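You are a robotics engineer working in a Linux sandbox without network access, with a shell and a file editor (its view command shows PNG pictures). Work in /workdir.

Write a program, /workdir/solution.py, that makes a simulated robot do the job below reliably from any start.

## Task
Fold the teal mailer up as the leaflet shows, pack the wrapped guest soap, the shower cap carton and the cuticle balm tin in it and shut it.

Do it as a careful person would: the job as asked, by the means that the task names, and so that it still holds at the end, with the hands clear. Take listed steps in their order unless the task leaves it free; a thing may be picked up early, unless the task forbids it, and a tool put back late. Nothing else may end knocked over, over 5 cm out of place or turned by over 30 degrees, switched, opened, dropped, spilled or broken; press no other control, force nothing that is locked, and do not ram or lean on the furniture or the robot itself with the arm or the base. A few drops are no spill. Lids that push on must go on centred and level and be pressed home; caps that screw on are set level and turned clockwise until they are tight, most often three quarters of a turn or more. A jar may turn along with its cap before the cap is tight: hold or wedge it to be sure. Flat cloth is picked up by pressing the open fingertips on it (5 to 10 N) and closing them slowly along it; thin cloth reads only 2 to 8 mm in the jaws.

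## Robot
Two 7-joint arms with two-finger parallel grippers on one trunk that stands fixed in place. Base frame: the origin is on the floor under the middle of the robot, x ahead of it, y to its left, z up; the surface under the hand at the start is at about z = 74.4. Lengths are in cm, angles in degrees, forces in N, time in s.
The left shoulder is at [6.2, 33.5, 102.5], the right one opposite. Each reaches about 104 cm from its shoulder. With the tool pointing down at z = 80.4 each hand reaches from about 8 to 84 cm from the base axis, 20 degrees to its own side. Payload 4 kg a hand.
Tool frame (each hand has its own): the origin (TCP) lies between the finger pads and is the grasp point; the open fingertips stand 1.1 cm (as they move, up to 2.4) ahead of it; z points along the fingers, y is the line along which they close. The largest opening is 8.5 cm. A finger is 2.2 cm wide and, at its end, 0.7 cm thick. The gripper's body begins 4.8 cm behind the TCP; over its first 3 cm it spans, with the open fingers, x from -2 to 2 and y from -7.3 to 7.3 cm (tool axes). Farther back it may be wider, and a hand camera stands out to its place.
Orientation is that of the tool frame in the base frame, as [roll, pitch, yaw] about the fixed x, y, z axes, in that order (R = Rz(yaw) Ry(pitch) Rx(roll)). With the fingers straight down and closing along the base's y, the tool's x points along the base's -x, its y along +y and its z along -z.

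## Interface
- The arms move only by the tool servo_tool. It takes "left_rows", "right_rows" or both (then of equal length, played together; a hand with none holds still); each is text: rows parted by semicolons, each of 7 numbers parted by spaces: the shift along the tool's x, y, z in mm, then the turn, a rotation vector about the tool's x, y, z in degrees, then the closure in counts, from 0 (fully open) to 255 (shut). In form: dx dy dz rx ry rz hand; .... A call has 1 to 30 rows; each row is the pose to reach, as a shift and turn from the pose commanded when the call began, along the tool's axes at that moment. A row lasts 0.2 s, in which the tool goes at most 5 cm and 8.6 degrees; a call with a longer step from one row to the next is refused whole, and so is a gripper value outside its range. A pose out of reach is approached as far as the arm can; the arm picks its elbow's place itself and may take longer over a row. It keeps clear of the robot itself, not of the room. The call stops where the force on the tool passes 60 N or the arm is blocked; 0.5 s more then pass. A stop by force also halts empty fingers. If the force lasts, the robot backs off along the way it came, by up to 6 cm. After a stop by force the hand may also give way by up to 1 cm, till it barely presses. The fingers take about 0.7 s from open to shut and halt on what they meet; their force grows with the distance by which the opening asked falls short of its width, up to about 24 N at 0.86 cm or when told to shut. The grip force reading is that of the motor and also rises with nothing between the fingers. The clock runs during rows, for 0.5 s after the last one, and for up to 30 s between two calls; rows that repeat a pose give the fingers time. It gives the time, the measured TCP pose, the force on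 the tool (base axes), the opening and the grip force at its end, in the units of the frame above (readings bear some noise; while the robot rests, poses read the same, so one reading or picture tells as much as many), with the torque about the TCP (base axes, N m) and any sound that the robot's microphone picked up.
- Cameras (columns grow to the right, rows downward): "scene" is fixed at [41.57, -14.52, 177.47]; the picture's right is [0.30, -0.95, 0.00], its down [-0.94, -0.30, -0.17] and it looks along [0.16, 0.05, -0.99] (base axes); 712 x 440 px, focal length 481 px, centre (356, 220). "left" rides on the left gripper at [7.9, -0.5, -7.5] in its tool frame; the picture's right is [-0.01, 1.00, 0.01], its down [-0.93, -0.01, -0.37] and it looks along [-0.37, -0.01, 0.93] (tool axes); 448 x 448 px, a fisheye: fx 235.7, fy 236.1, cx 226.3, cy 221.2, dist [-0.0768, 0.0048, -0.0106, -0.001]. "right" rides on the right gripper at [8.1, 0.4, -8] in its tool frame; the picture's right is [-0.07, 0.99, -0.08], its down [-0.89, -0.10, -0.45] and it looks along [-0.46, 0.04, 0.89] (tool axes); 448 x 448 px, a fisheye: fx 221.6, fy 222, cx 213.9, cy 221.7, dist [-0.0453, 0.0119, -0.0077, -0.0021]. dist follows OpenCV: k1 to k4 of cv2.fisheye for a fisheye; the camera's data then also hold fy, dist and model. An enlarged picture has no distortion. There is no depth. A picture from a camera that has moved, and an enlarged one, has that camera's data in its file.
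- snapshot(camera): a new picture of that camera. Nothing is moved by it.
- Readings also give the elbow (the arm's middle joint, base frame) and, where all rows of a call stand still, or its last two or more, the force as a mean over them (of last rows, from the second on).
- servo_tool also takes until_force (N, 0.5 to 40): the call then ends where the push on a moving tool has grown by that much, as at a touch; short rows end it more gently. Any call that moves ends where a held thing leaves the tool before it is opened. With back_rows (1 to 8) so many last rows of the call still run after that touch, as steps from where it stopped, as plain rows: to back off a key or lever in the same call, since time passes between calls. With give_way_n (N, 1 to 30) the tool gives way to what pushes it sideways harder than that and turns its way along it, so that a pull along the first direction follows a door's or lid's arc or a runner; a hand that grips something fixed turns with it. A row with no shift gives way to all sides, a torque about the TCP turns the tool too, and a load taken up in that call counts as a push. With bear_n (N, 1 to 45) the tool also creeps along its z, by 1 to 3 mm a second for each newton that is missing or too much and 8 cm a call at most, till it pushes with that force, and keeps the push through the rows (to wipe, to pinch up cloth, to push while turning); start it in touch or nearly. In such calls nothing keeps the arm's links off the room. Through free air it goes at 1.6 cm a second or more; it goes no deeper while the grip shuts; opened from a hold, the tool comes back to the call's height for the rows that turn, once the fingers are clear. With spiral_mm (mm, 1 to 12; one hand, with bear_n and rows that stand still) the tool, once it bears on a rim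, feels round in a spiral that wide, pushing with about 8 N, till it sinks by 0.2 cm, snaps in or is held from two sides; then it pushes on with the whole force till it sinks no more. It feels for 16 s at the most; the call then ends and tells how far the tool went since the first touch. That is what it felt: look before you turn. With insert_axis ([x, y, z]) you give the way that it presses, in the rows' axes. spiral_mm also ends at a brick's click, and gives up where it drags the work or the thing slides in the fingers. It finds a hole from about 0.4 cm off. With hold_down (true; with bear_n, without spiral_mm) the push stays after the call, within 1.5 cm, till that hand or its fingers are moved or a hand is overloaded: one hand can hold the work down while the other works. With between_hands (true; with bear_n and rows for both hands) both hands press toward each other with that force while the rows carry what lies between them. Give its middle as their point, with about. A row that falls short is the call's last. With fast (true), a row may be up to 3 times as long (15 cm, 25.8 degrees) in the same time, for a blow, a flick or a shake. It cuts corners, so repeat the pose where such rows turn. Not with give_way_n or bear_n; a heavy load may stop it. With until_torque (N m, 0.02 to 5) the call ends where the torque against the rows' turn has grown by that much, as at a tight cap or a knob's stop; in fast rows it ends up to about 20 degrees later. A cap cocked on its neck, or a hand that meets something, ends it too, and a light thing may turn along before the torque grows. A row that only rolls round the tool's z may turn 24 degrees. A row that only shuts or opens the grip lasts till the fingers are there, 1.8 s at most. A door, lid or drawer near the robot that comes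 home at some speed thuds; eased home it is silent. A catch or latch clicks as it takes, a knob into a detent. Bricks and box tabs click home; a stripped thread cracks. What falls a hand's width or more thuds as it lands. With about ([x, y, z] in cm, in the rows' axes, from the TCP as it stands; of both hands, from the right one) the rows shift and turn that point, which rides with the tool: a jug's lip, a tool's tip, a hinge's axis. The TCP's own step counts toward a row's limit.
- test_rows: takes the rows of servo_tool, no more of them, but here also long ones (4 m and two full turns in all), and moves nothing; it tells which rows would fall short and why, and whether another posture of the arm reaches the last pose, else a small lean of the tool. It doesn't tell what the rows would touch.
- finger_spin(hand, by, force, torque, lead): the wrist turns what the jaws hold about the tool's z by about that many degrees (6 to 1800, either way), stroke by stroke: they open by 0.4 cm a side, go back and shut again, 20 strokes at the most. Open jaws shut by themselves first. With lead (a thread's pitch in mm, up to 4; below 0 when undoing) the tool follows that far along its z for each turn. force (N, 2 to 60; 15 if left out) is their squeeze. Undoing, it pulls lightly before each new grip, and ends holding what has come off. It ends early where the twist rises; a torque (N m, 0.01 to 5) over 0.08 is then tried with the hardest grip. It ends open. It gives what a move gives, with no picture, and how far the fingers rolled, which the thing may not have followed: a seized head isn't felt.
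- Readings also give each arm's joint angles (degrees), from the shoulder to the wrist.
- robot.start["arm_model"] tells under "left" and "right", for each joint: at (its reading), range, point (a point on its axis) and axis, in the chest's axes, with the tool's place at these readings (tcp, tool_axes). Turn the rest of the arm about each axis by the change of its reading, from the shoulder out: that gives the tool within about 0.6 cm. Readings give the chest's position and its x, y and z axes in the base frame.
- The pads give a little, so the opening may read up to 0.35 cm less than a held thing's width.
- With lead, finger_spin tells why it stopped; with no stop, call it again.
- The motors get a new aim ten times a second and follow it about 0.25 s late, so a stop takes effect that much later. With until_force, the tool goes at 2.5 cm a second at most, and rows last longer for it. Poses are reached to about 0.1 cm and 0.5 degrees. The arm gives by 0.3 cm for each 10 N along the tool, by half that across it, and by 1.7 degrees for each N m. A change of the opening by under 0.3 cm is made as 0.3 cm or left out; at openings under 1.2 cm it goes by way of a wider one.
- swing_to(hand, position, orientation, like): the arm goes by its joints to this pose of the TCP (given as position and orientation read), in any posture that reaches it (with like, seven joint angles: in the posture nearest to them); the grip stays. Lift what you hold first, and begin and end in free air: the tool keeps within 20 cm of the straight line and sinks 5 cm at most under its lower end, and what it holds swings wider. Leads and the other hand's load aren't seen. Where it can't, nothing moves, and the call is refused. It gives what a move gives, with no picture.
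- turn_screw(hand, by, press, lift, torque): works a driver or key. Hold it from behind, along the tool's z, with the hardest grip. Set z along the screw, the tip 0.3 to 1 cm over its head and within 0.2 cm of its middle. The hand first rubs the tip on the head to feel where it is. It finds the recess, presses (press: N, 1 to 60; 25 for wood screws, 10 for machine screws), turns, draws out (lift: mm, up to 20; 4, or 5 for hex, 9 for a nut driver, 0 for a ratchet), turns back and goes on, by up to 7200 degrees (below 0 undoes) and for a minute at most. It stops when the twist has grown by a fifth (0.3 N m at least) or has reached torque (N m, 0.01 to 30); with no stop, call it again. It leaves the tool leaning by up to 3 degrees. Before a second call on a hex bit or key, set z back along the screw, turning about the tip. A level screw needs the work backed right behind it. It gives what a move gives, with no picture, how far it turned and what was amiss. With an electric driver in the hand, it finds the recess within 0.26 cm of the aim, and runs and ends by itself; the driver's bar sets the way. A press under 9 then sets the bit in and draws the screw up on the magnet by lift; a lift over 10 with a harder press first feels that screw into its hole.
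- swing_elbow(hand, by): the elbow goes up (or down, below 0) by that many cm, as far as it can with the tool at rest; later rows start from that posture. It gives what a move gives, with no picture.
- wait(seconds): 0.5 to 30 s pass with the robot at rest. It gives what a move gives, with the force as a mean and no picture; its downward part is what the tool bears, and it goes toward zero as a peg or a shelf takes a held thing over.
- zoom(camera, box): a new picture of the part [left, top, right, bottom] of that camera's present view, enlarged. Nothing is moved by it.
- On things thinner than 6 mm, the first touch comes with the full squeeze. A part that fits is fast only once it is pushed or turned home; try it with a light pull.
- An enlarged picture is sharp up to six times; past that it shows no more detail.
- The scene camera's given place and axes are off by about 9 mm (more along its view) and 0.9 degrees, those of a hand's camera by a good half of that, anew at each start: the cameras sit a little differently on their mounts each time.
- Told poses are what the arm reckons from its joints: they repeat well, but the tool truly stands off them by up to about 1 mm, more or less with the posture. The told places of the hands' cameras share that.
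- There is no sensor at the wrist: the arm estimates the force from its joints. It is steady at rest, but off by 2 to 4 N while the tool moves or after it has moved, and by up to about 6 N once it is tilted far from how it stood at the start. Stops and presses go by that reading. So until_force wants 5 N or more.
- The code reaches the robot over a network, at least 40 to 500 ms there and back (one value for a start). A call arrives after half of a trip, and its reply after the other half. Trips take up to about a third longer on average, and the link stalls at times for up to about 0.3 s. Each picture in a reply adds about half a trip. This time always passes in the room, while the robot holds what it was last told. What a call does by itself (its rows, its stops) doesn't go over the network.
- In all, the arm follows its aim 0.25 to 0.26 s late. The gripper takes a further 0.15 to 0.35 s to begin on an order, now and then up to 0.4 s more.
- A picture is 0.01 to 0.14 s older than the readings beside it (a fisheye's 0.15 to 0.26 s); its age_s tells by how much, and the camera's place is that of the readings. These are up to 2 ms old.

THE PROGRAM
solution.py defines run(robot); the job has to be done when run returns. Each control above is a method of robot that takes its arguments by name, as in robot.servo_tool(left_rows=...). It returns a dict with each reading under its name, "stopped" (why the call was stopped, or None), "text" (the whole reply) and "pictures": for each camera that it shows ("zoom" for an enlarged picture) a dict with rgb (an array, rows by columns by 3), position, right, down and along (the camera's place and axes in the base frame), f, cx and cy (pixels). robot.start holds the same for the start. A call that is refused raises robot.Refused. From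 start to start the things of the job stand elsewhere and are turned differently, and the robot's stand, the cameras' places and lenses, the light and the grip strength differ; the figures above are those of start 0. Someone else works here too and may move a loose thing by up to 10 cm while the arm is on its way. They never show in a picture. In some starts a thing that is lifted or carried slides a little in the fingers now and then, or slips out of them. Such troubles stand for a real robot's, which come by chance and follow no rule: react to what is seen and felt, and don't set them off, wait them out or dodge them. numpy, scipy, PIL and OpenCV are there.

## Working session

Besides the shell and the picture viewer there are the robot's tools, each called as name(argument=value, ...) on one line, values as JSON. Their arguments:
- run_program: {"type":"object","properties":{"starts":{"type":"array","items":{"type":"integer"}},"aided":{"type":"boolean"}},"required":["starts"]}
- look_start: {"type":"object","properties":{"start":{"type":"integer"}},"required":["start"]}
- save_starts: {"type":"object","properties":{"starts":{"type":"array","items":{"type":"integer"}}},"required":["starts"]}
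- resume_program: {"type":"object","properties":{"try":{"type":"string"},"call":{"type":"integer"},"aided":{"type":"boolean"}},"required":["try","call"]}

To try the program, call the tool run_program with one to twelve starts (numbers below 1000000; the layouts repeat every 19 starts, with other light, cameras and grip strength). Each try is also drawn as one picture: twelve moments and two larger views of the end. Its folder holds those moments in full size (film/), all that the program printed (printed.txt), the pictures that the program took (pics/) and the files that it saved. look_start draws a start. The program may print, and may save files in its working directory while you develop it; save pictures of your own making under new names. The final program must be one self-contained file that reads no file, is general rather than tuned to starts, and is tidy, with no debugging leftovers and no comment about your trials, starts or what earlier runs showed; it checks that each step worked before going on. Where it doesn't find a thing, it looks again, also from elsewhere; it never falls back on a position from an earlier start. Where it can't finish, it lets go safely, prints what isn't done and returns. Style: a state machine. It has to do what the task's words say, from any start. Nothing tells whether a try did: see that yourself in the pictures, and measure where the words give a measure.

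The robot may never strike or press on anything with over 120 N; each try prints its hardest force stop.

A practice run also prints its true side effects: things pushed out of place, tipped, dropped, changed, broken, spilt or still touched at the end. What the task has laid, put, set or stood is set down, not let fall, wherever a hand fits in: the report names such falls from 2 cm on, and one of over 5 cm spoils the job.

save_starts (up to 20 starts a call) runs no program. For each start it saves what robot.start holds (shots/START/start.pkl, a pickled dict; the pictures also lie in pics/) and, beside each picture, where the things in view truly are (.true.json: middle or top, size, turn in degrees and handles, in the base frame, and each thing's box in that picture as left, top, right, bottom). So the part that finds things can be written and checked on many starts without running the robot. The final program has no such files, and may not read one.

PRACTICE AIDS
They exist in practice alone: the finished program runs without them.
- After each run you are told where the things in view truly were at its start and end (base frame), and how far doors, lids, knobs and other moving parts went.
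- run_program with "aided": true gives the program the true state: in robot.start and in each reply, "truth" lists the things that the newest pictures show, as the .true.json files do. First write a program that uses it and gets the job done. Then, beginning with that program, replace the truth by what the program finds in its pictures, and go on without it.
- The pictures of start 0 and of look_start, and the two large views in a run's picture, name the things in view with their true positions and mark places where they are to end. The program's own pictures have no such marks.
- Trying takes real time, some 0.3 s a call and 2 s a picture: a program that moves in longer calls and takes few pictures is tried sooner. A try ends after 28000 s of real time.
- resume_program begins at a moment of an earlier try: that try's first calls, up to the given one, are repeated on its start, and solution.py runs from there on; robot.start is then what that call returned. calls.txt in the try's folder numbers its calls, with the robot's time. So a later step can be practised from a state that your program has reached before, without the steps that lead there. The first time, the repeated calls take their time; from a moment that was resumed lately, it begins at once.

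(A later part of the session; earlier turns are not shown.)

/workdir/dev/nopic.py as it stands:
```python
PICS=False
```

```bash
cd /workdir && nproc && for l in 1 2 7 12 16; do (timeout 550 dev/M nopic.py "layout=$l,muc=.27,quiet=2" > /tmp/m$l.txt 2>&1 &) ; done; sleep 5; while pgrep -f 'dev/M nopic' >/dev/null; do sleep 3; [ $SECONDS -gt 560 ] && break; [ $(pgrep -fc 'python3 dev/M') -le 1 ] && break; done; for l in 1 2 7 12 16; do echo == $l; cut -c1-230 /tmp/m$l.txt | tail -8; done; awk 'length>120' solution.py; grep -c '#D' solution.py; md5sum solution.py
```

```text
2
== 1
== 2
== 7
== 12
== 16
0
fb15fe1daaada92d2759ae7f05bc3ece  solution.py
```

```bash
cd /workdir && for i in $(seq 110); do n=$(ps -eo comm,args | awk '$1 ~ /^(python3|M)$/ && /nopic/' | wc -l); [ $n = 0 ] && break; sleep 5; done; echo waited $SECONDS; for l in 1 2 7 12 16; do echo == $l; cut -c1-230 /tmp/m$l.txt | tail -8; done
```

```text
waited 54197
== 1
== 2
== 7
== 12
== 16
```

```bash
cd /workdir; ps -eo pid,etime,comm,args | grep -E 'dev/M|built' | grep -v grep | cut -c1-150; for l in 1 2 7 12 16; do echo == $l; cut -c1-230 /tmp/m$l.txt | tail -8; done
```

```text
== 1
wings taken #390 t=469  WARN {'l:wide': 61.5, 'r:wide': 61.6}
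shut #412 t=525 |M[0.1 0.1 0.1] 0 0 bw=86 fw=84 lbe=90 lfe=90 liw=92 llw=88 low=91 lwt=89 l=95 rbe=89 rfe=90 riw=92 rlw=87 row=90 rwt=89 tf=83 wra[ 3.3 -0.8 1.1] -1 sho[-6.2 -0.8 1.1] -7 cut[-1.5 -0.8 1.1] -69 
shut_lid: the lid has not stayed shut
SETBACK the lid has not stayed shut #423 t=535  
== shut_lid #425 wide 56 WARN {'l:swing': 'dev4 sink4 [-14  19  -4  96 -20  71  84]', 'r:swing': 'dev4 sink4 [-13  18  -4  97 -21  70  81]'}
rim #430 t=540  WARN {'l:swing': 'dev4 sink3 [-56  39 -76  95  17  69  50]', 'r:swing': 'dev4 sink3 [-56  39 -76  95  17  69  50]'}
shut #436 t=557 |M[ 0.1 -0.3 0.1] 0 0 bw=87 fw=84 lbe=90 lfe=90 liw=92 llw=88 low=91 lwt=89 l=95 rbe=89 rfe=89 riw=92 rlw=87 row=90 rwt=89 tf=84 wra[ 3.3 -1.3 1.1] -1 sho[-6.2 -1.3 1.1] -8 cut[-1.6 -1.3 1.1] -69 
The mailer is folded, packed and shut.
== 2
raised #253 t=318  WARN {'l:wide': 64.1}
fit #260 t=323 r=235 [51. 8. 73.] -89.7 match 0.58 right outer=38  WARN {'r:swing': 'dev5 sink4 [-11  10  -5 103 -16  60 -28]'}
past wing False #262 t=330  WARN {'r:wide': 63.8}
side #268 t=347  WARN {'r:wide': 60.0}
== check_contents #270 wide 60 WARN {'r:wide': 58.2}
wings taken #433 t=512  WARN {'l:wide': 61.5, 'r:wide': 61.5}
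shut #455 t=568 |M[0.1 0.1 0.1] 0 0 bw=86 fw=84 lbe=90 lfe=90 liw=92 llw=88 low=91 lwt=89 l=95 rbe=89 rfe=90 riw=92 rlw=87 row=90 rwt=89 tf=83 wra[ 3.2 -0.6 1.1] 3 sho[-5.9 -1.1 1.1] -1 cut[-1.4 -1.1 1. ] -55 
The mailer is folded, packed and shut.
== 7
wings taken #397 t=482  WARN {'l:wide': 61.6, 'r:wide': 61.5}
shut #419 t=538 |M[0.1 0.2 0.1] 0 0 bw=86 fw=84 lbe=90 lfe=90 liw=92 llw=88 low=91 lwt=89 l=95 rbe=89 rfe=90 riw=92 rlw=87 row=90 rwt=89 tf=84 wra[ 4.3 -1.2 1. ] 1 sho[-6.2 -1.3 1.1] -7 cut[-0.7 -1.2 1. ] 89 
shut_lid: the lid has not stayed shut
SETBACK the lid has not stayed shut #430 t=547  
== shut_lid #432 wide 55 WARN {'l:swing': 'dev4 sink4 [-13  18  -4  97 -21  70  81]', 'r:swing': 'dev4 sink4 [-14  19  -4  96 -20  71  84]'}
rim #437 t=552  WARN {'l:swing': 'dev4 sink3 [-56  39 -76  95  17  69  50]', 'r:swing': 'dev4 sink3 [-56  39 -76  95  17  69  50]'}
shut #443 t=569 |M[ 0.1 -0.4 0.1] -0 0 bw=87 fw=84 lbe=90 lfe=90 liw=92 llw=88 low=91 lwt=89 l=95 rbe=89 rfe=89 riw=92 rlw=87 row=90 rwt=89 tf=84 wra[ 4.3 -1.8 1. ] 0 sho[-6.2 -1.8 1.1] -7 cut[-0.8 -1.7 1. ] 89 
The mailer is folded, packed and shut.
== 12
wings taken #404 t=472  WARN {'l:wide': 61.5, 'r:wide': 61.6}
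shut #426 t=528 |M[0.1 0.2 0.1] 0 0 bw=86 fw=84 lbe=90 lfe=90 liw=92 llw=88 low=91 lwt=89 l=95 rbe=89 rfe=90 riw=92 rlw=87 row=90 rwt=89 tf=83 wra[ 4.2 -1.2 1. ] -1 sho[-6.1 -0.9 1.1] -9 cut[-0.8 -1.2 1.1] -26 
shut_lid: the lid has not stayed shut
SETBACK the lid has not stayed shut #437 t=538  
== shut_lid #439 wide 56 WARN {'l:swing': 'dev4 sink4 [-14  19  -4  96 -20  71  84]', 'r:swing': 'dev4 sink4 [-14  18  -4  97 -21  70  82]'}
rim #444 t=543  WARN {'l:swing': 'dev4 sink3 [-56  39 -76  95  17  69  50]', 'r:swing': 'dev4 sink3 [-56  39 -76  95  17  69  50]'}
shut #450 t=560 |M[ 0.1 -0.3 0.1] 0 0 bw=87 fw=84 lbe=90 lfe=90 liw=92 llw=88 low=91 lwt=89 l=95 rbe=89 rfe=89 riw=92 rlw=87 row=90 rwt=89 tf=84 wra[ 4.2 -1.6 1. ] -1 sho[-6.1 -1.4 1.1] -8 cut[-0.8 -1.7 1.1] -26 
The mailer is folded, packed and shut.
== 16
wings taken #395 t=477  WARN {'l:wide': 61.5, 'r:wide': 61.5}
shut #417 t=533 |M[0.1 0.2 0.1] 0 0 bw=86 fw=84 lbe=90 lfe=90 liw=92 llw=88 low=91 lwt=89 l=95 rbe=89 rfe=90 riw=92 rlw=87 row=90 rwt=89 tf=84 wra[ 3.9 -0.7 1.1] -1 sho[-6.3 -0.8 1.1] -8 cut[-1. -0.7 1.1] -3 
shut_lid: the lid has not stayed shut
SETBACK the lid has not stayed shut #428 t=543  
== shut_lid #430 wide 55 WARN {'l:swing': 'dev4 sink4 [-13  18  -4  97 -21  70  81]', 'r:swing': 'dev4 sink4 [-14  19  -5  96 -20  71  85]'}
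rim #435 t=548  WARN {'l:swing': 'dev4 sink3 [-56  39 -76  95  17  69  50]', 'r:swing': 'dev4 sink3 [-56  39 -76  95  17  69  50]'}
shut #441 t=565 |M[ 0.1 -0.3 0.1] 0 0 bw=87 fw=84 lbe=90 lfe=90 liw=92 llw=88 low=91 lwt=89 l=95 rbe=89 rfe=89 riw=92 rlw=87 row=90 rwt=89 tf=84 wra[ 3.9 -1.2 1.1] -1 sho[-6.3 -1.3 1.1] -8 cut[-1. -1.2 1.1] -3 
The mailer is folded, packed and shut.
```

run_program(starts=[97,107,108,109,110,111,112,113,114,115,116,121])

```text
start 97: the program ran to its end; ended at 1104 s after 688 calls; force stops 0; side effects: none; picture: runs/064_start97/film.png
truly, at the start (base frame, cm): teal mailer middle [68.5, -1.9, 73.1], turned 133.0 degrees; wrapped guest soap middle [53.3, -34.7, 73.8], turned 179.0 degrees; teal mailer inside top [68.2, -2.2, 73.2], turned 133.0 degrees; shower cap carton middle [60.3, 30.6, 73.8], turned 62.0 degrees; cuticle balm tin middle [80.7, -24.3, 73.8], turned 155.0 degrees; teal mailer right inner wall middle [55.8, 11.8, 73.1], turned to 0.0 degrees (shut 90.0, open 0.0); teal mailer right wall top middle [57.9, 9.6, 73.1], turned to 0.0 degrees (shut 90.0, open 0.0); teal mailer tuck flap middle [50.1, -18.9, 73.1], turned to -0.0 degrees (shut 90.0, open 0.0); teal mailer right outer wall middle [60.0, 7.3, 73.1], turned to -0.0 degrees (shut 90.0, open 0.0); teal mailer right front ear middle [66.6, 12.4, 73.1], turned to -0.0 degrees (shut 90.0, open 0.0); teal mailer lid middle [56.1, -13.4, 73.1], turned to -0.0 degrees (shut 90.0, open 0.0); teal mailer right back ear middle [54.4, 1.1, 73.1], turned to 0.0 degrees (shut 90.0, open 0.0); teal mailer left lid wing middle [63.4, -21.5, 73.1], turned to 0.0 degrees (shut 90.0, open 0.0); teal mailer right lid wing middle [48.5, -5.5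, 73.1], turned to 0.0 degrees (shut 90.0, open 0.0); teal mailer back wall middle [62.2, -7.7, 73.1], turned to -0.0 degrees (shut 90.0, open 0.0); teal mailer left back ear middle [70.4, -16.3, 73.1], turned to 0.0 degrees (shut 90.0, open 0.0)
truly, at the end (base frame, cm): teal mailer right wall top middle [57.8, -9.5, 78.9], turned to 88.2 degrees (shut 90.0, open 0.0); teal mailer left wall top middle [57.4, 9.3, 78.9], turned to 87.8 degrees (shut 90.0, open 0.0); teal mailer right outer wall middle [57.8, -9.7, 76.0], turned to 89.5 degrees (shut 90.0, open 0.0); teal mailer left outer wall middle [57.4, 9.5, 76.0], turned to 89.6 degrees (shut 90.0, open 0.0); teal mailer right lid wing middle [57.7, -8.9, 76.5], turned to 88.8 degrees (shut 90.0, open 0.0); teal mailer right inner wall middle [57.8, -9.2, 76.1], turned to 91.2 degrees (shut 90.0, open 0.0); teal mailer left inner wall middle [57.4, 9.0, 76.1], turned to 92.0 degrees (shut 90.0, open 0.0); teal mailer lid middle [57.6, -0.1, 78.7], turned to 90.7 degrees (shut 90.0, open 0.0); teal mailer front wall middle [52.0, -0.2, 76.0], turned to 89.1 degrees (shut 90.0, open 0.0); teal mailer back wall middle [63.1, 0.0, 76.0], turned to 91.3 degrees (shut 90.0, open 0.0)
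truly, parts that move: teal mailer right inner wall turns from 90 (shut) to 0 (open) degrees: 0 at the start, 0 to 102.6 on the way, 91.2 at the end; teal mailer right wall top turns from 90 (shut) to 0 (open) degrees: 0 at the start, -0.1 to 103.5 on the way, 88.2 at the end; teal mailer tuck flap turns from 90 (shut) to 0 (open) degrees: -0 at the start, -0.1 to 112 on the way, 88.9 at the end; teal mailer right outer wall turns from 90 (shut) to 0 (open) degrees: -0 at the start, -0.8 to 90.4 on the way, 89.5 at the end; teal mailer right front ear turns from 90 (shut) to 0 (open) degrees: -0 at the start, -0 to 172 on the way, 89.5 at the end; teal mailer lid turns from 90 (shut) to 0 (open) degrees: -0 at the start, -4.1 to 90.7 on the way, 90.7 at the end; teal mailer right back ear turns from 90 (shut) to 0 (open) degrees: 0 at the start, 0 to 172 on the way, 89.5 at the end; teal mailer left lid wing turns from 90 (shut) to 0 (open) degrees: 0 at the start, 0 to 97.8 on the way, 88.4 at the end
pack_item: what the hand held has slipped out
pack_item: what the hand held has slipped out
pack_item: what the hand held has slipped out
pack_item: a finger came down on something beside the shower cap carton
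The mailer is folded, packed and shut.

start 107: the program ran to its end; ended at 744 s after 410 calls; force stops 0; side effects: none; picture: runs/064_start107/film.png
truly, at the start (base frame, cm): teal mailer middle [45.1, -14.1, 74.4], turned -63.0 degrees; wrapped guest soap middle [53.9, -43.1, 75.1], turned -35.0 degrees; teal mailer inside top [45.5, -14.0, 74.5], turned -63.0 degrees; shower cap carton middle [65.5, 21.5, 75.2], turned 11.0 degrees; cuticle balm tin middle [32.0, -32.8, 75.2], turned -9.0 degrees; teal mailer left inner wall middle [36.7, 2.6, 74.4], turned to 0.0 degrees (shut 90.0, open 0.0); teal mailer left wall top middle [38.1, -0.2, 74.4], turned to 0.0 degrees (shut 90.0, open 0.0); teal mailer left outer wall middle [39.5, -3.0, 74.4], turned to -0.0 degrees (shut 90.0, open 0.0); teal mailer left back ear middle [47.2, 0.2, 74.4], turned to 0.0 degrees (shut 90.0, open 0.0); teal mailer left front ear middle [32.3, -7.4, 74.4], turned to -0.0 degrees (shut 90.0, open 0.0); teal mailer left lid wing middle [55.4, 3.3, 74.4], turned to 0.0 degrees (shut 90.0, open 0.0); teal mailer back wall middle [52.7, -10.3, 74.4], turned to -0.0 degrees (shut 90.0, open 0.0); teal mailer front wall middle [37.6, -18.0, 74.4], turned to 0.0 degrees (shut 90.0, open 0.0); teal mailer right front ear middle [43.0, -28.4, 74.4], turned to -0.0 degrees (shut 90.0, open 0.0); teal mailer right inner wall middle [53.6, -30.8, 74.4], turned to 0.0 degrees (shut 90.0, open 0.0); teal mailer right wall top middle [52.2, -28.1, 74.4], turned to 0.0 degrees (shut 90.0, open 0.0)
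truly, at the end (base frame, cm): teal mailer right wall top middle [57.6, -9.6, 80.2], turned to 87.8 degrees (shut 90.0, open 0.0); teal mailer left wall top middle [57.8, 9.1, 80.2], turned to 87.8 degrees (shut 90.0, open 0.0); teal mailer right lid wing middle [57.5, -9.1, 78.1], turned to 88.1 degrees (shut 90.0, open 0.0); teal mailer right outer wall middle [57.6, -9.8, 77.3], turned to 89.6 degrees (shut 90.0, open 0.0); teal mailer right inner wall middle [57.6, -9.4, 77.4], turned to 92.2 degrees (shut 90.0, open 0.0); teal mailer left lid wing middle [57.6, 8.6, 78.1], turned to 88.3 degrees (shut 90.0, open 0.0); teal mailer left outer wall middle [57.8, 9.4, 77.3], turned to 89.6 degrees (shut 90.0, open 0.0); teal mailer left inner wall middle [57.8, 8.9, 77.4], turned to 92.1 degrees (shut 90.0, open 0.0); teal mailer lid middle [57.7, -0.2, 80.2], turned to 88.6 degrees (shut 90.0, open 0.0); teal mailer tuck flap middle [52.3, -0.2, 77.7], turned to 91.0 degrees (shut 90.0, open 0.0); teal mailer front wall middle [52.1, -0.2, 77.3], turned to 89.1 degrees (shut 90.0, open 0.0); teal mailer back wall middle [63.3, -0.3, 77.3], turned to 91.3 degrees (shut 90.0, open 0.0)
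truly, parts that move: teal mailer left inner wall turns from 90 (shut) to 0 (open) degrees: 0 at the start, 0 to 106.8 on the way, 92.1 at the end; teal mailer left wall top turns from 90 (shut) to 0 (open) degrees: 0 at the start, 0 to 101.8 on the way, 87.8 at the end; teal mailer left outer wall turns from 90 (shut) to 0 (open) degrees: -0 at the start, -1 to 90.4 on the way, 89.6 at the end; teal mailer left back ear turns from 90 (shut) to 0 (open) degrees: 0 at the start, -0.1 to 172 on the way, 89.5 at the end; teal mailer left front ear turns from 90 (shut) to 0 (open) degrees: -0 at the start, -0.8 to 172 on the way, 89.5 at the end; teal mailer left lid wing turns from 90 (shut) to 0 (open) degrees: 0 at the start, 0 to 98.3 on the way, 88.3 at the end; teal mailer back wall turns from 90 (shut) to 0 (open) degrees: -0 at the start, -0 to 91.3 on the way, 91.3 at the end; teal mailer front wall turns from 90 (shut) to 0 (open) degrees: 0 at the start, -50.3 to 137.5 on the way, 89.1 at the end
The mailer is folded, packed and shut.

start 108: the program ran to its end; ended at 911 s after 509 calls; force stops 0; side effects: none; picture: runs/064_start108/film.png
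truly, at the start (base frame, cm): teal mailer middle [45.4, 8.3, 73.9], turned 107.0 degrees; wrapped guest soap middle [57.8, -25.5, 74.8], turned 178.0 degrees; teal mailer inside top [45.0, 8.2, 74.0], turned 107.0 degrees; shower cap carton middle [64.7, -23.1, 74.7], turned 91.0 degrees; cuticle balm tin middle [57.5, 25.7, 74.7], turned 90.0 degrees; teal mailer left inner wall middle [50.9, -9.6, 73.9], turned to -0.0 degrees (shut 90.0, open 0.0); teal mailer left wall top middle [50.0, -6.6, 73.9], turned to -0.0 degrees (shut 90.0, open 0.0); teal mailer left outer wall middle [49.1, -3.7, 73.9], turned to -0.0 degrees (shut 90.0, open 0.0); teal mailer left back ear middle [40.9, -5.4, 73.9], turned to 0.0 degrees (shut 90.0, open 0.0); teal mailer left front ear middle [56.9, -0.5, 73.9], turned to -0.0 degrees (shut 90.0, open 0.0); teal mailer right outer wall middle [41.8, 20.2, 73.9], turned to -0.0 degrees (shut 90.0, open 0.0); teal mailer right wall top middle [40.8, 23.2, 73.9], turned to -0.0 degrees (shut 90.0, open 0.0); teal mailer right front ear middle [49.9, 22.0, 73.9], turned to -0.0 degrees (shut 90.0, open 0.0); teal mailer right back ear middle [34.0, 17.1, 73.9], turned to -0.0 degrees (shut 90.0, open 0.0); teal mailer front wall middle [53.5, 10.8, 73.9], turned to 0.0 degrees (shut 90.0, open 0.0); teal mailer back wall middle [37.3, 5.8, 73.9], turned to -0.0 degrees (shut 90.0, open 0.0)
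truly, at the end (base frame, cm): teal mailer right wall top middle [57.4, -9.7, 79.8], turned to 87.8 degrees (shut 90.0, open 0.0); teal mailer left wall top middle [57.2, 9.1, 79.8], turned to 88.2 degrees (shut 90.0, open 0.0); teal mailer right lid wing middle [57.2, -9.1, 77.5], turned to 88.3 degrees (shut 90.0, open 0.0); teal mailer right outer wall middle [57.4, -9.9, 76.9], turned to 89.6 degrees (shut 90.0, open 0.0); teal mailer left lid wing middle [57.1, 8.5, 77.5], turned to 88.6 degrees (shut 90.0, open 0.0); teal mailer left outer wall middle [57.2, 9.3, 76.9], turned to 89.5 degrees (shut 90.0, open 0.0); teal mailer right inner wall middle [57.4, -9.4, 76.9], turned to 92.1 degrees (shut 90.0, open 0.0); teal mailer left inner wall middle [57.2, 8.8, 76.9], turned to 91.4 degrees (shut 90.0, open 0.0); teal mailer lid middle [57.3, -0.3, 79.7], turned to 89.2 degrees (shut 90.0, open 0.0); teal mailer tuck flap middle [51.9, -0.3, 77.0], turned to 90.4 degrees (shut 90.0, open 0.0); teal mailer front wall middle [51.7, -0.3, 76.8], turned to 89.1 degrees (shut 90.0, open 0.0); teal mailer back wall middle [62.9, -0.2, 76.9], turned to 91.3 degrees (shut 90.0, open 0.0)
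truly, parts that move: teal mailer left inner wall turns from 90 (shut) to 0 (open) degrees: -0 at the start, -0 to 103.4 on the way, 91.4 at the end; teal mailer left wall top turns from 90 (shut) to 0 (open) degrees: -0 at the start, -0.1 to 103.5 on the way, 88.2 at the end; teal mailer left outer wall turns from 90 (shut) to 0 (open) degrees: -0 at the start, -0.8 to 90.4 on the way, 89.5 at the end; teal mailer left back ear turns from 90 (shut) to 0 (open) degrees: 0 at the start, 0 to 172 on the way, 89.5 at the end; teal mailer left front ear turns from 90 (shut) to 0 (open) degrees: -0 at the start, -0 to 172 on the way, 89.5 at the end; teal mailer right outer wall turns from 90 (shut) to 0 (open) degrees: -0 at the start, -1.1 to 89.8 on the way, 89.6 at the end; teal mailer right wall top turns from 90 (shut) to 0 (open) degrees: -0 at the start, -0 to 100.6 on the way, 87.8 at the end; teal mailer right front ear turns from 90 (shut) to 0 (open) degrees: -0 at the start, -0 to 170.9 on the way, 89.5 at the end
pack_item: what the hand held has slipped out
The mailer is folded, packed and shut.

start 109: the program ran to its end; ended at 842 s after 479 calls; force stops 0; side effects: none; picture: runs/064_start109/film.png
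truly, at the start (base frame, cm): teal mailer middle [63.0, -6.5, 73.2], turned 99.0 degrees; wrapped guest soap middle [70.1, -31.1, 74.0], turned -158.0 degrees; teal mailer inside top [62.6, -6.6, 73.3], turned 99.0 degrees; shower cap carton middle [36.2, -32.0, 74.0], turned -172.0 degrees; cuticle balm tin middle [44.4, 24.1, 73.9], turned 91.0 degrees; teal mailer right lid wing middle [44.5, 1.6, 73.2], turned to 0.0 degrees (shut 90.0, open 0.0); teal mailer left lid wing middle [47.9, -20.0, 73.2], turned to 0.0 degrees (shut 90.0, open 0.0); teal mailer right back ear middle [52.9, 3.8, 73.2], turned to 0.0 degrees (shut 90.0, open 0.0); teal mailer left back ear middle [56.7, -19.5, 73.2], turned to 0.0 degrees (shut 90.0, open 0.0); teal mailer right wall top middle [60.6, 8.9, 73.2], turned to 0.0 degrees (shut 90.0, open 0.0); teal mailer right inner wall middle [60.1, 12.0, 73.2], turned to 0.0 degrees (shut 90.0, open 0.0); teal mailer left inner wall middle [66.0, -25.0, 73.2], turned to 0.0 degrees (shut 90.0, open 0.0); teal mailer right outer wall middle [61.1, 5.8, 73.2], turned to -0.0 degrees (shut 90.0, open 0.0); teal mailer left wall top middle [65.5, -21.9, 73.2], turned to 0.0 degrees (shut 90.0, open 0.0); teal mailer lid middle [46.4, -9.2, 73.2], turned to -0.0 degrees (shut 90.0, open 0.0); teal mailer left outer wall middle [65.0, -18.9, 73.2], turned to -0.0 degrees (shut 90.0, open 0.0)
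truly, at the end (base frame, cm): teal mailer right wall top middle [57.5, -9.8, 79.0], turned to 88.0 degrees (shut 90.0, open 0.0); teal mailer left wall top middle [57.5, 8.9, 79.0], turned to 87.7 degrees (shut 90.0, open 0.0); teal mailer right lid wing middle [57.3, -9.3, 76.8], turned to 88.1 degrees (shut 90.0, open 0.0); teal mailer right outer wall middle [57.5, -10.1, 76.1], turned to 89.6 degrees (shut 90.0, open 0.0); teal mailer right inner wall middle [57.5, -9.6, 76.2], turned to 92.1 degrees (shut 90.0, open 0.0); teal mailer left lid wing middle [57.3, 8.3, 76.8], turned to 88.4 degrees (shut 90.0, open 0.0); teal mailer left outer wall middle [57.5, 9.1, 76.1], turned to 89.6 degrees (shut 90.0, open 0.0); teal mailer left inner wall middle [57.5, 8.7, 76.2], turned to 92.1 degrees (shut 90.0, open 0.0); teal mailer lid middle [57.4, -0.5, 79.0], turned to 89.5 degrees (shut 90.0, open 0.0); teal mailer tuck flap middle [52.0, -0.5, 76.3], turned to 90.1 degrees (shut 90.0, open 0.0); teal mailer front wall middle [51.8, -0.5, 76.1], turned to 89.1 degrees (shut 90.0, open 0.0); teal mailer back wall middle [63.0, -0.5, 76.1], turned to 91.3 degrees (shut 90.0, open 0.0)
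truly, parts that move: teal mailer right lid wing turns from 90 (shut) to 0 (open) degrees: 0 at the start, -6.6 to 98.3 on the way, 88.1 at the end; teal mailer left lid wing turns from 90 (shut) to 0 (open) degrees: 0 at the start, 0 to 97.9 on the way, 88.4 at the end; teal mailer right back ear turns from 90 (shut) to 0 (open) degrees: 0 at the start, 0 to 172 on the way, 89.5 at the end; teal mailer left back ear turns from 90 (shut) to 0 (open) degrees: 0 at the start, -0.1 to 172 on the way, 89.5 at the end; teal mailer right wall top turns from 90 (shut) to 0 (open) degrees: 0 at the start, 0 to 103.4 on the way, 88 at the end; teal mailer right inner wall turns from 90 (shut) to 0 (open) degrees: 0 at the start, 0 to 103.2 on the way, 92.1 at the end; teal mailer left inner wall turns from 90 (shut) to 0 (open) degrees: 0 at the start, -0.1 to 107 on the way, 92.1 at the end; teal mailer right outer wall turns from 90 (shut) to 0 (open) degrees: -0 at the start, -0.6 to 90.4 on the way, 89.6 at the end
pack_item: what the hand held has slipped out
The mailer is folded, packed and shut.

start 110: the program ran to its end; ended at 793 s after 440 calls; force stops 0; side effects: none; picture: runs/064_start110/film.png
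truly, at the start (base frame, cm): teal mailer middle [59.2, -15.0, 74.8], turned 66.0 degrees; wrapped guest soap middle [68.8, -43.9, 75.6], turned 60.0 degrees; teal mailer inside top [58.8, -14.9, 74.9], turned 66.0 degrees; shower cap carton middle [63.1, 22.0, 75.6], turned -161.0 degrees; cuticle balm tin middle [40.6, -33.6, 75.5], turned 76.0 degrees; teal mailer left inner wall middle [51.7, -32.2, 74.8], turned to 0.0 degrees (shut 90.0, open 0.0); teal mailer left wall top middle [52.9, -29.3, 74.8], turned to 0.0 degrees (shut 90.0, open 0.0); teal mailer right back ear middle [56.3, -0.9, 74.8], turned to 0.0 degrees (shut 90.0, open 0.0); teal mailer left outer wall middle [54.2, -26.5, 74.8], turned to -0.0 degrees (shut 90.0, open 0.0); teal mailer right lid wing middle [48.0, 1.8, 74.8], turned to 0.0 degrees (shut 90.0, open 0.0); teal mailer left front ear middle [62.1, -29.2, 74.8], turned to -0.0 degrees (shut 90.0, open 0.0); teal mailer left back ear middle [46.8, -22.5, 74.8], turned to 0.0 degrees (shut 90.0, open 0.0); teal mailer right outer wall middle [64.2, -3.6, 74.8], turned to -0.0 degrees (shut 90.0, open 0.0); teal mailer right wall top middle [65.5, -0.7, 74.8], turned to 0.0 degrees (shut 90.0, open 0.0); teal mailer right inner wall middle [66.7, 2.1, 74.8], turned to 0.0 degrees (shut 90.0, open 0.0); teal mailer back wall middle [51.4, -11.6, 74.8], turned to -0.0 degrees (shut 90.0, open 0.0)
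truly, at the end (base frame, cm): teal mailer inside top [57.8, -0.3, 74.9], turned -90.0 degrees; teal mailer right wall top middle [57.4, -9.6, 80.6], turned to 87.5 degrees (shut 90.0, open 0.0); teal mailer left wall top middle [57.4, 9.1, 80.6], turned to 87.9 degrees (shut 90.0, open 0.0); teal mailer right lid wing middle [57.2, -9.1, 78.5], turned to 88.5 degrees (shut 90.0, open 0.0); teal mailer right outer wall middle [57.4, -9.9, 77.7], turned to 89.6 degrees (shut 90.0, open 0.0); teal mailer left lid wing middle [57.2, 8.6, 78.5], turned to 88.0 degrees (shut 90.0, open 0.0); teal mailer left outer wall middle [57.4, 9.3, 77.7], turned to 89.6 degrees (shut 90.0, open 0.0); teal mailer right inner wall middle [57.4, -9.4, 77.8], turned to 92.2 degrees (shut 90.0, open 0.0); teal mailer left inner wall middle [57.4, 8.9, 77.8], turned to 92.2 degrees (shut 90.0, open 0.0); teal mailer lid middle [57.4, -0.3, 80.6], turned to 88.4 degrees (shut 90.0, open 0.0); teal mailer tuck flap middle [52.0, -0.3, 78.1], turned to 91.2 degrees (shut 90.0, open 0.0); teal mailer front wall middle [51.8, -0.3, 77.7], turned to 89.1 degrees (shut 90.0, open 0.0); teal mailer back wall middle [63.0, -0.3, 77.7], turned to 91.3 degrees (shut 90.0, open 0.0)
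truly, parts that move: teal mailer left inner wall turns from 90 (shut) to 0 (open) degrees: 0 at the start, 0 to 104 on the way, 92.2 at the end; teal mailer left wall top turns from 90 (shut) to 0 (open) degrees: 0 at the start, 0 to 103.1 on the way, 87.9 at the end; teal mailer right back ear turns from 90 (shut) to 0 (open) degrees: 0 at the start, 0 to 172 on the way, 89.5 at the end; teal mailer left outer wall turns from 90 (shut) to 0 (open) degrees: -0 at the start, -0.6 to 90.4 on the way, 89.6 at the end; teal mailer right lid wing turns from 90 (shut) to 0 (open) degrees: 0 at the start, 0 to 98.2 on the way, 88.5 at the end; teal mailer left front ear turns from 90 (shut) to 0 (open) degrees: -0 at the start, -0.5 to 170 on the way, 89.5 at the end; teal mailer left back ear turns from 90 (shut) to 0 (open) degrees: 0 at the start, 0 to 172 on the way, 89.5 at the end; teal mailer right outer wall turns from 90 (shut) to 0 (open) degrees: -0 at the start, -0.5 to 90.4 on the way, 89.6 at the end
The mailer is folded, packed and shut.

start 111: the program ran to its end; ended at 800 s after 411 calls; force stops 0; side effects: none; picture: runs/064_start111/film.png
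truly, at the start (base frame, cm): teal mailer middle [45.1, -15.7, 74.7], turned -101.0 degrees; wrapped guest soap middle [54.5, -44.8, 75.4], turned 97.0 degrees; teal mailer inside top [45.5, -15.8, 74.8], turned -101.0 degrees; shower cap carton middle [75.4, 9.3, 75.5], turned -5.0 degrees; cuticle balm tin middle [47.7, -49.4, 75.5], turned 177.0 degrees; teal mailer left back ear middle [55.6, -5.8, 74.7], turned to 0.0 degrees (shut 90.0, open 0.0); teal mailer right inner wall middle [41.4, -34.0, 74.7], turned to 0.0 degrees (shut 90.0, open 0.0); teal mailer left wall top middle [48.1, -0.4, 74.7], turned to 0.0 degrees (shut 90.0, open 0.0); teal mailer left outer wall middle [47.5, -3.4, 74.7], turned to -0.0 degrees (shut 90.0, open 0.0); teal mailer left inner wall middle [48.8, 2.6, 74.7], turned to 0.0 degrees (shut 90.0, open 0.0); teal mailer right wall top middle [42.0, -31.0, 74.7], turned to 0.0 degrees (shut 90.0, open 0.0); teal mailer left lid wing middle [63.9, -8.3, 74.7], turned to 0.0 degrees (shut 90.0, open 0.0); teal mailer right outer wall middle [42.6, -28.0, 74.7], turned to 0.0 degrees (shut 90.0, open 0.0); teal mailer right back ear middle [50.9, -28.9, 74.7], turned to 0.0 degrees (shut 90.0, open 0.0); teal mailer back wall middle [53.4, -17.4, 74.7], turned to -0.0 degrees (shut 90.0, open 0.0); teal mailer left front ear middle [39.2, -2.5, 74.7], turned to -0.0 degrees (shut 90.0, open 0.0)
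truly, at the end (base frame, cm): teal mailer inside top [57.6, -0.2, 74.8], turned -90.0 degrees; teal mailer right wall top middle [57.3, -9.5, 80.5], turned to 87.8 degrees (shut 90.0, open 0.0); teal mailer left wall top middle [57.2, 9.2, 80.5], turned to 88.1 degrees (shut 90.0, open 0.0); teal mailer right lid wing middle [57.1, -9.0, 78.3], turned to 88.3 degrees (shut 90.0, open 0.0); teal mailer right outer wall middle [57.3, -9.8, 77.6], turned to 89.6 degrees (shut 90.0, open 0.0); teal mailer left lid wing middle [57.0, 8.7, 78.3], turned to 88.0 degrees (shut 90.0, open 0.0); teal mailer left outer wall middle [57.2, 9.4, 77.6], turned to 89.6 degrees (shut 90.0, open 0.0); teal mailer left inner wall middle [57.2, 9.0, 77.7], turned to 92.1 degrees (shut 90.0, open 0.0); teal mailer lid middle [57.2, -0.2, 80.5], turned to 88.8 degrees (shut 90.0, open 0.0); teal mailer tuck flap middle [51.8, -0.2, 77.9], turned to 90.8 degrees (shut 90.0, open 0.0); teal mailer front wall middle [51.6, -0.2, 77.6], turned to 89.2 degrees (shut 90.0, open 0.0); teal mailer back wall middle [62.8, -0.1, 77.6], turned to 91.2 degrees (shut 90.0, open 0.0)
truly, parts that move: teal mailer left back ear turns from 90 (shut) to 0 (open) degrees: 0 at the start, 0 to 172 on the way, 89.5 at the end; teal mailer right inner wall turns from 90 (shut) to 0 (open) degrees: 0 at the start, 0 to 107.9 on the way, 92.1 at the end; teal mailer left wall top turns from 90 (shut) to 0 (open) degrees: 0 at the start, -0.1 to 101.4 on the way, 88.1 at the end; teal mailer left outer wall turns from 90 (shut) to 0 (open) degrees: -0 at the start, -0.8 to 90.1 on the way, 89.6 at the end; teal mailer left inner wall turns from 90 (shut) to 0 (open) degrees: 0 at the start, 0 to 101.2 on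 the way, 92.1 at the end; teal mailer right wall top turns from 90 (shut) to 0 (open) degrees: 0 at the start, 0 to 103 on the way, 87.8 at the end; teal mailer left lid wing turns from 90 (shut) to 0 (open) degrees: 0 at the start, -7.2 to 98.5 on the way, 88 at the end; teal mailer right outer wall turns from 90 (shut) to 0 (open) degrees: 0 at the start, -0.7 to 90.4 on the way, 89.6 at the end
The mailer is folded, packed and shut.

start 112: the program ran to its end; ended at 821 s after 444 calls; force stops 0; side effects: none; picture: runs/064_start112/film.png
truly, at the start (base frame, cm): teal mailer middle [51.9, 2.8, 74.9], turned -97.0 degrees; wrapped guest soap middle [64.2, -23.4, 75.7], turned -145.0 degrees; teal mailer inside top [52.3, 2.8, 75.0], turned -97.0 degrees; shower cap carton middle [40.5, -25.9, 75.7], turned -27.0 degrees; cuticle balm tin middle [47.4, 33.3, 75.6], turned -134.0 degrees; teal mailer right inner wall middle [49.7, -15.8, 74.9], turned to 0.0 degrees (shut 90.0, open 0.0); teal mailer right wall top middle [50.1, -12.7, 74.9], turned to 0.0 degrees (shut 90.0, open 0.0); teal mailer right outer wall middle [50.4, -9.6, 74.9], turned to -0.0 degrees (shut 90.0, open 0.0); teal mailer left inner wall middle [54.2, 21.4, 74.9], turned to 0.0 degrees (shut 90.0, open 0.0); teal mailer left wall top middle [53.8, 18.3, 74.9], turned to 0.0 degrees (shut 90.0, open 0.0); teal mailer right back ear middle [58.8, -9.9, 74.9], turned to 0.0 degrees (shut 90.0, open 0.0); teal mailer left front ear middle [45.1, 15.5, 74.9], turned to -0.0 degrees (shut 90.0, open 0.0); teal mailer left outer wall middle [53.4, 15.2, 74.9], turned to -0.0 degrees (shut 90.0, open 0.0); teal mailer right front ear middle [42.3, -7.9,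 74.9], turned to -0.0 degrees (shut 90.0, open 0.0); teal mailer left back ear middle [61.6, 13.5, 74.9], turned to 0.0 degrees (shut 90.0, open 0.0); teal mailer right lid wing middle [67.6, -10.1, 74.9], turned to 0.0 degrees (shut 90.0, open 0.0)
truly, at the end (base frame, cm): teal mailer right wall top middle [57.5, -9.7, 80.7], turned to 87.7 degrees (shut 90.0, open 0.0); teal mailer left wall top middle [57.6, 9.1, 80.7], turned to 87.3 degrees (shut 90.0, open 0.0); teal mailer right lid wing middle [57.3, -9.1, 78.5], turned to 88.4 degrees (shut 90.0, open 0.0); teal mailer right outer wall middle [57.5, -9.9, 77.8], turned to 89.6 degrees (shut 90.0, open 0.0); teal mailer left outer wall middle [57.6, 9.3, 77.8], turned to 89.6 degrees (shut 90.0, open 0.0); teal mailer left lid wing middle [57.4, 8.5, 78.5], turned to 88.4 degrees (shut 90.0, open 0.0); teal mailer right inner wall middle [57.5, -9.4, 77.9], turned to 92.1 degrees (shut 90.0, open 0.0); teal mailer left inner wall middle [57.6, 8.8, 77.9], turned to 92.5 degrees (shut 90.0, open 0.0); teal mailer lid middle [57.5, -0.3, 80.7], turned to 89.4 degrees (shut 90.0, open 0.0); teal mailer tuck flap middle [52.1, -0.3, 78.0], turned to 90.2 degrees (shut 90.0, open 0.0); teal mailer front wall middle [51.9, -0.3, 77.8], turned to 89.1 degrees (shut 90.0, open 0.0); teal mailer back wall middle [63.1, -0.3, 77.8], turned to 91.3 degrees (shut 90.0, open 0.0)
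truly, parts that move: teal mailer right inner wall turns from 90 (shut) to 0 (open) degrees: 0 at the start, 0 to 108.1 on the way, 92.1 at the end; teal mailer right wall top turns from 90 (shut) to 0 (open) degrees: 0 at the start, 0 to 103.6 on the way, 87.7 at the end; teal mailer right outer wall turns from 90 (shut) to 0 (open) degrees: -0 at the start, -0.8 to 90.4 on the way, 89.6 at the end; teal mailer left inner wall turns from 90 (shut) to 0 (open) degrees: 0 at the start, 0 to 105.6 on the way, 92.5 at the end; teal mailer left wall top turns from 90 (shut) to 0 (open) degrees: 0 at the start, -0.1 to 103.4 on the way, 87.3 at the end; teal mailer right back ear turns from 90 (shut) to 0 (open) degrees: 0 at the start, -0.1 to 172 on the way, 89.5 at the end; teal mailer left front ear turns from 90 (shut) to 0 (open) degrees: -0 at the start, -0 to 172 on the way, 89.5 at the end; teal mailer left outer wall turns from 90 (shut) to 0 (open) degrees: -0 at the start, -0.9 to 90.4 on the way, 89.6 at the end
The mailer is folded, packed and shut.

start 113: the program ran to its end; ended at 840 s after 460 calls; force stops 0; side effects: none; picture: runs/064_start113/film.png
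truly, at the start (base frame, cm): teal mailer middle [60.6, -19.2, 74.4], turned -25.0 degrees; wrapped guest soap middle [52.1, 15.3, 75.2], turned 66.0 degrees; teal mailer inside top [60.7, -18.9, 74.5], turned -25.0 degrees; shower cap carton middle [51.5, -38.9, 75.2], turned 119.0 degrees; cuticle balm tin middle [65.8, -45.4, 75.2], turned 115.0 degrees; teal mailer left inner wall middle [43.6, -11.4, 74.4], turned to -0.0 degrees (shut 90.0, open 0.0); teal mailer left wall top middle [46.4, -12.7, 74.4], turned to -0.0 degrees (shut 90.0, open 0.0); teal mailer left back ear middle [53.4, -6.7, 74.4], turned to 0.0 degrees (shut 90.0, open 0.0); teal mailer left outer wall middle [49.2, -14.0, 74.4], turned to -0.0 degrees (shut 90.0, open 0.0); teal mailer left lid wing middle [57.8, 0.8, 74.4], turned to 0.0 degrees (shut 90.0, open 0.0); teal mailer front wall middle [57.0, -26.9, 74.4], turned to 0.0 degrees (shut 90.0, open 0.0); teal mailer left front ear middle [46.4, -21.9, 74.4], turned to -0.0 degrees (shut 90.0, open 0.0); teal mailer right front ear middle [67.8, -31.8, 74.4], turned to -0.0 degrees (shut 90.0, open 0.0); teal mailer back wall middle [64.2, -11.5, 74.4], turned to -0.0 degrees (shut 90.0, open 0.0); teal mailer lid middle [67.7, -3.9, 74.4], turned to -0.0 degrees (shut 90.0, open 0.0); teal mailer right outer wall middle [71.9, -24.5, 74.4], turned to -0.0 degrees (shut 90.0, open 0.0)
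truly, at the end (base frame, cm): teal mailer right wall top middle [57.5, -9.5, 80.2], turned to 88.0 degrees (shut 90.0, open 0.0); teal mailer left wall top middle [57.6, 9.2, 80.2], turned to 88.0 degrees (shut 90.0, open 0.0); teal mailer right lid wing middle [57.4, -9.0, 78.1], turned to 88.3 degrees (shut 90.0, open 0.0); teal mailer right outer wall middle [57.5, -9.8, 77.3], turned to 89.6 degrees (shut 90.0, open 0.0); teal mailer left lid wing middle [57.4, 8.7, 78.1], turned to 88.3 degrees (shut 90.0, open 0.0); teal mailer left outer wall middle [57.6, 9.4, 77.3], turned to 89.6 degrees (shut 90.0, open 0.0); teal mailer left inner wall middle [57.6, 9.0, 77.4], turned to 91.9 degrees (shut 90.0, open 0.0); teal mailer lid middle [57.6, -0.2, 80.2], turned to 88.5 degrees (shut 90.0, open 0.0); teal mailer tuck flap middle [52.1, -0.1, 77.7], turned to 91.0 degrees (shut 90.0, open 0.0); teal mailer front wall middle [51.9, -0.1, 77.3], turned to 89.2 degrees (shut 90.0, open 0.0); teal mailer back wall middle [63.1, -0.2, 77.3], turned to 91.2 degrees (shut 90.0, open 0.0)
truly, parts that move: teal mailer left inner wall turns from 90 (shut) to 0 (open) degrees: -0 at the start, -0 to 106.8 on the way, 91.9 at the end; teal mailer left wall top turns from 90 (shut) to 0 (open) degrees: -0 at the start, -0 to 102.3 on the way, 88 at the end; teal mailer left back ear turns from 90 (shut) to 0 (open) degrees: 0 at the start, 0 to 172 on the way, 89.5 at the end; teal mailer left outer wall turns from 90 (shut) to 0 (open) degrees: -0 at the start, -0.5 to 90.4 on the way, 89.6 at the end; teal mailer left lid wing turns from 90 (shut) to 0 (open) degrees: 0 at the start, -0.3 to 98 on the way, 88.3 at the end; teal mailer front wall turns from 90 (shut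) to 0 (open) degrees: 0 at the start, -49.5 to 136.9 on the way, 89.2 at the end; teal mailer left front ear turns from 90 (shut) to 0 (open) degrees: -0 at the start, -0.1 to 170.7 on the way, 89.5 at the end; teal mailer right front ear turns from 90 (shut) to 0 (open) degrees: -0 at the start, -0.1 to 172 on the way, 89.5 at the end
The mailer is folded, packed and shut.

start 114: the program ran to its end; ended at 893 s after 406 calls; force stops 0; side effects: none; picture: runs/064_start114/film.png
truly, at the start (base frame, cm): teal mailer middle [50.8, -11.2, 74.5], turned -49.0 degrees; wrapped guest soap middle [58.1, -38.7, 75.2], turned 179.0 degrees; teal mailer inside top [51.1, -11.0, 74.6], turned -49.0 degrees; shower cap carton middle [45.4, -46.2, 75.2], turned 33.0 degrees; cuticle balm tin middle [72.4, 17.0, 75.2], turned -150.0 degrees; teal mailer left inner wall middle [38.7, 3.0, 74.5], turned to -0.0 degrees (shut 90.0, open 0.0); teal mailer left wall top middle [40.7, 0.6, 74.5], turned to -0.0 degrees (shut 90.0, open 0.0); teal mailer left outer wall middle [42.7, -1.7, 74.5], turned to -0.0 degrees (shut 90.0, open 0.0); teal mailer left front ear middle [36.8, -7.7, 74.5], turned to -0.0 degrees (shut 90.0, open 0.0); teal mailer left back ear middle [49.5, 3.2, 74.5], turned to 0.0 degrees (shut 90.0, open 0.0); teal mailer left lid wing middle [56.7, 8.2, 74.5], turned to 0.0 degrees (shut 90.0, open 0.0); teal mailer front wall middle [44.4, -16.7, 74.5], turned to 0.0 degrees (shut 90.0, open 0.0); teal mailer right front ear middle [52.2, -25.6, 74.5], turned to -0.0 degrees (shut 90.0, open 0.0); teal mailer back wall middle [57.3, -5.7, 74.5], turned to -0.0 degrees (shut 90.0, open 0.0); teal mailer lid middle [63.7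, -0.2, 74.5], turned to -0.0 degrees (shut 90.0, open 0.0); teal mailer right inner wall middle [63.0, -25.4, 74.5], turned to 0.0 degrees (shut 90.0, open 0.0)
truly, at the end (base frame, cm): teal mailer inside top [57.8, -0.2, 74.6], turned -89.0 degrees; teal mailer right wall top middle [57.5, -9.6, 80.3], turned to 87.7 degrees (shut 90.0, open 0.0); teal mailer left wall top middle [57.2, 9.2, 80.3], turned to 87.2 degrees (shut 90.0, open 0.0); teal mailer right lid wing middle [57.4, -9.0, 78.0], turned to 88.3 degrees (shut 90.0, open 0.0); teal mailer right outer wall middle [57.5, -9.8, 77.4], turned to 89.6 degrees (shut 90.0, open 0.0); teal mailer left outer wall middle [57.2, 9.4, 77.4], turned to 89.5 degrees (shut 90.0, open 0.0); teal mailer left lid wing middle [57.1, 8.6, 78.0], turned to 88.9 degrees (shut 90.0, open 0.0); teal mailer left inner wall middle [57.2, 8.9, 77.4], turned to 92.1 degrees (shut 90.0, open 0.0); teal mailer lid middle [57.4, -0.2, 80.2], turned to 89.5 degrees (shut 90.0, open 0.0); teal mailer tuck flap middle [51.9, -0.3, 77.5], turned to 90.1 degrees (shut 90.0, open 0.0); teal mailer front wall middle [51.7, -0.3, 77.3], turned to 89.1 degrees (shut 90.0, open 0.0); teal mailer back wall middle [62.9, -0.1, 77.4], turned to 91.3 degrees (shut 90.0, open 0.0)
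truly, parts that move: teal mailer left inner wall turns from 90 (shut) to 0 (open) degrees: -0 at the start, -0 to 95.4 on the way, 92.1 at the end; teal mailer left wall top turns from 90 (shut) to 0 (open) degrees: -0 at the start, -0 to 103.5 on the way, 87.2 at the end; teal mailer left outer wall turns from 90 (shut) to 0 (open) degrees: -0 at the start, -0.6 to 90.4 on the way, 89.5 at the end; teal mailer left front ear turns from 90 (shut) to 0 (open) degrees: -0 at the start, -0 to 172 on the way, 89.5 at the end; teal mailer left back ear turns from 90 (shut) to 0 (open) degrees: 0 at the start, 0 to 172 on the way, 89.5 at the end; teal mailer left lid wing turns from 90 (shut) to 0 (open) degrees: 0 at the start, -8.1 to 98 on the way, 88.9 at the end; teal mailer front wall turns from 90 (shut) to 0 (open) degrees: 0 at the start, -49.9 to 136.3 on the way, 89.1 at the end; teal mailer right front ear turns from 90 (shut) to 0 (open) degrees: -0 at the start, -0 to 172 on the way, 89.5 at the end
The mailer is folded, packed and shut.

start 115: the program ran to its end; ended at 929 s after 421 calls; force stops 0; side effects: none; picture: runs/064_start115/film.png
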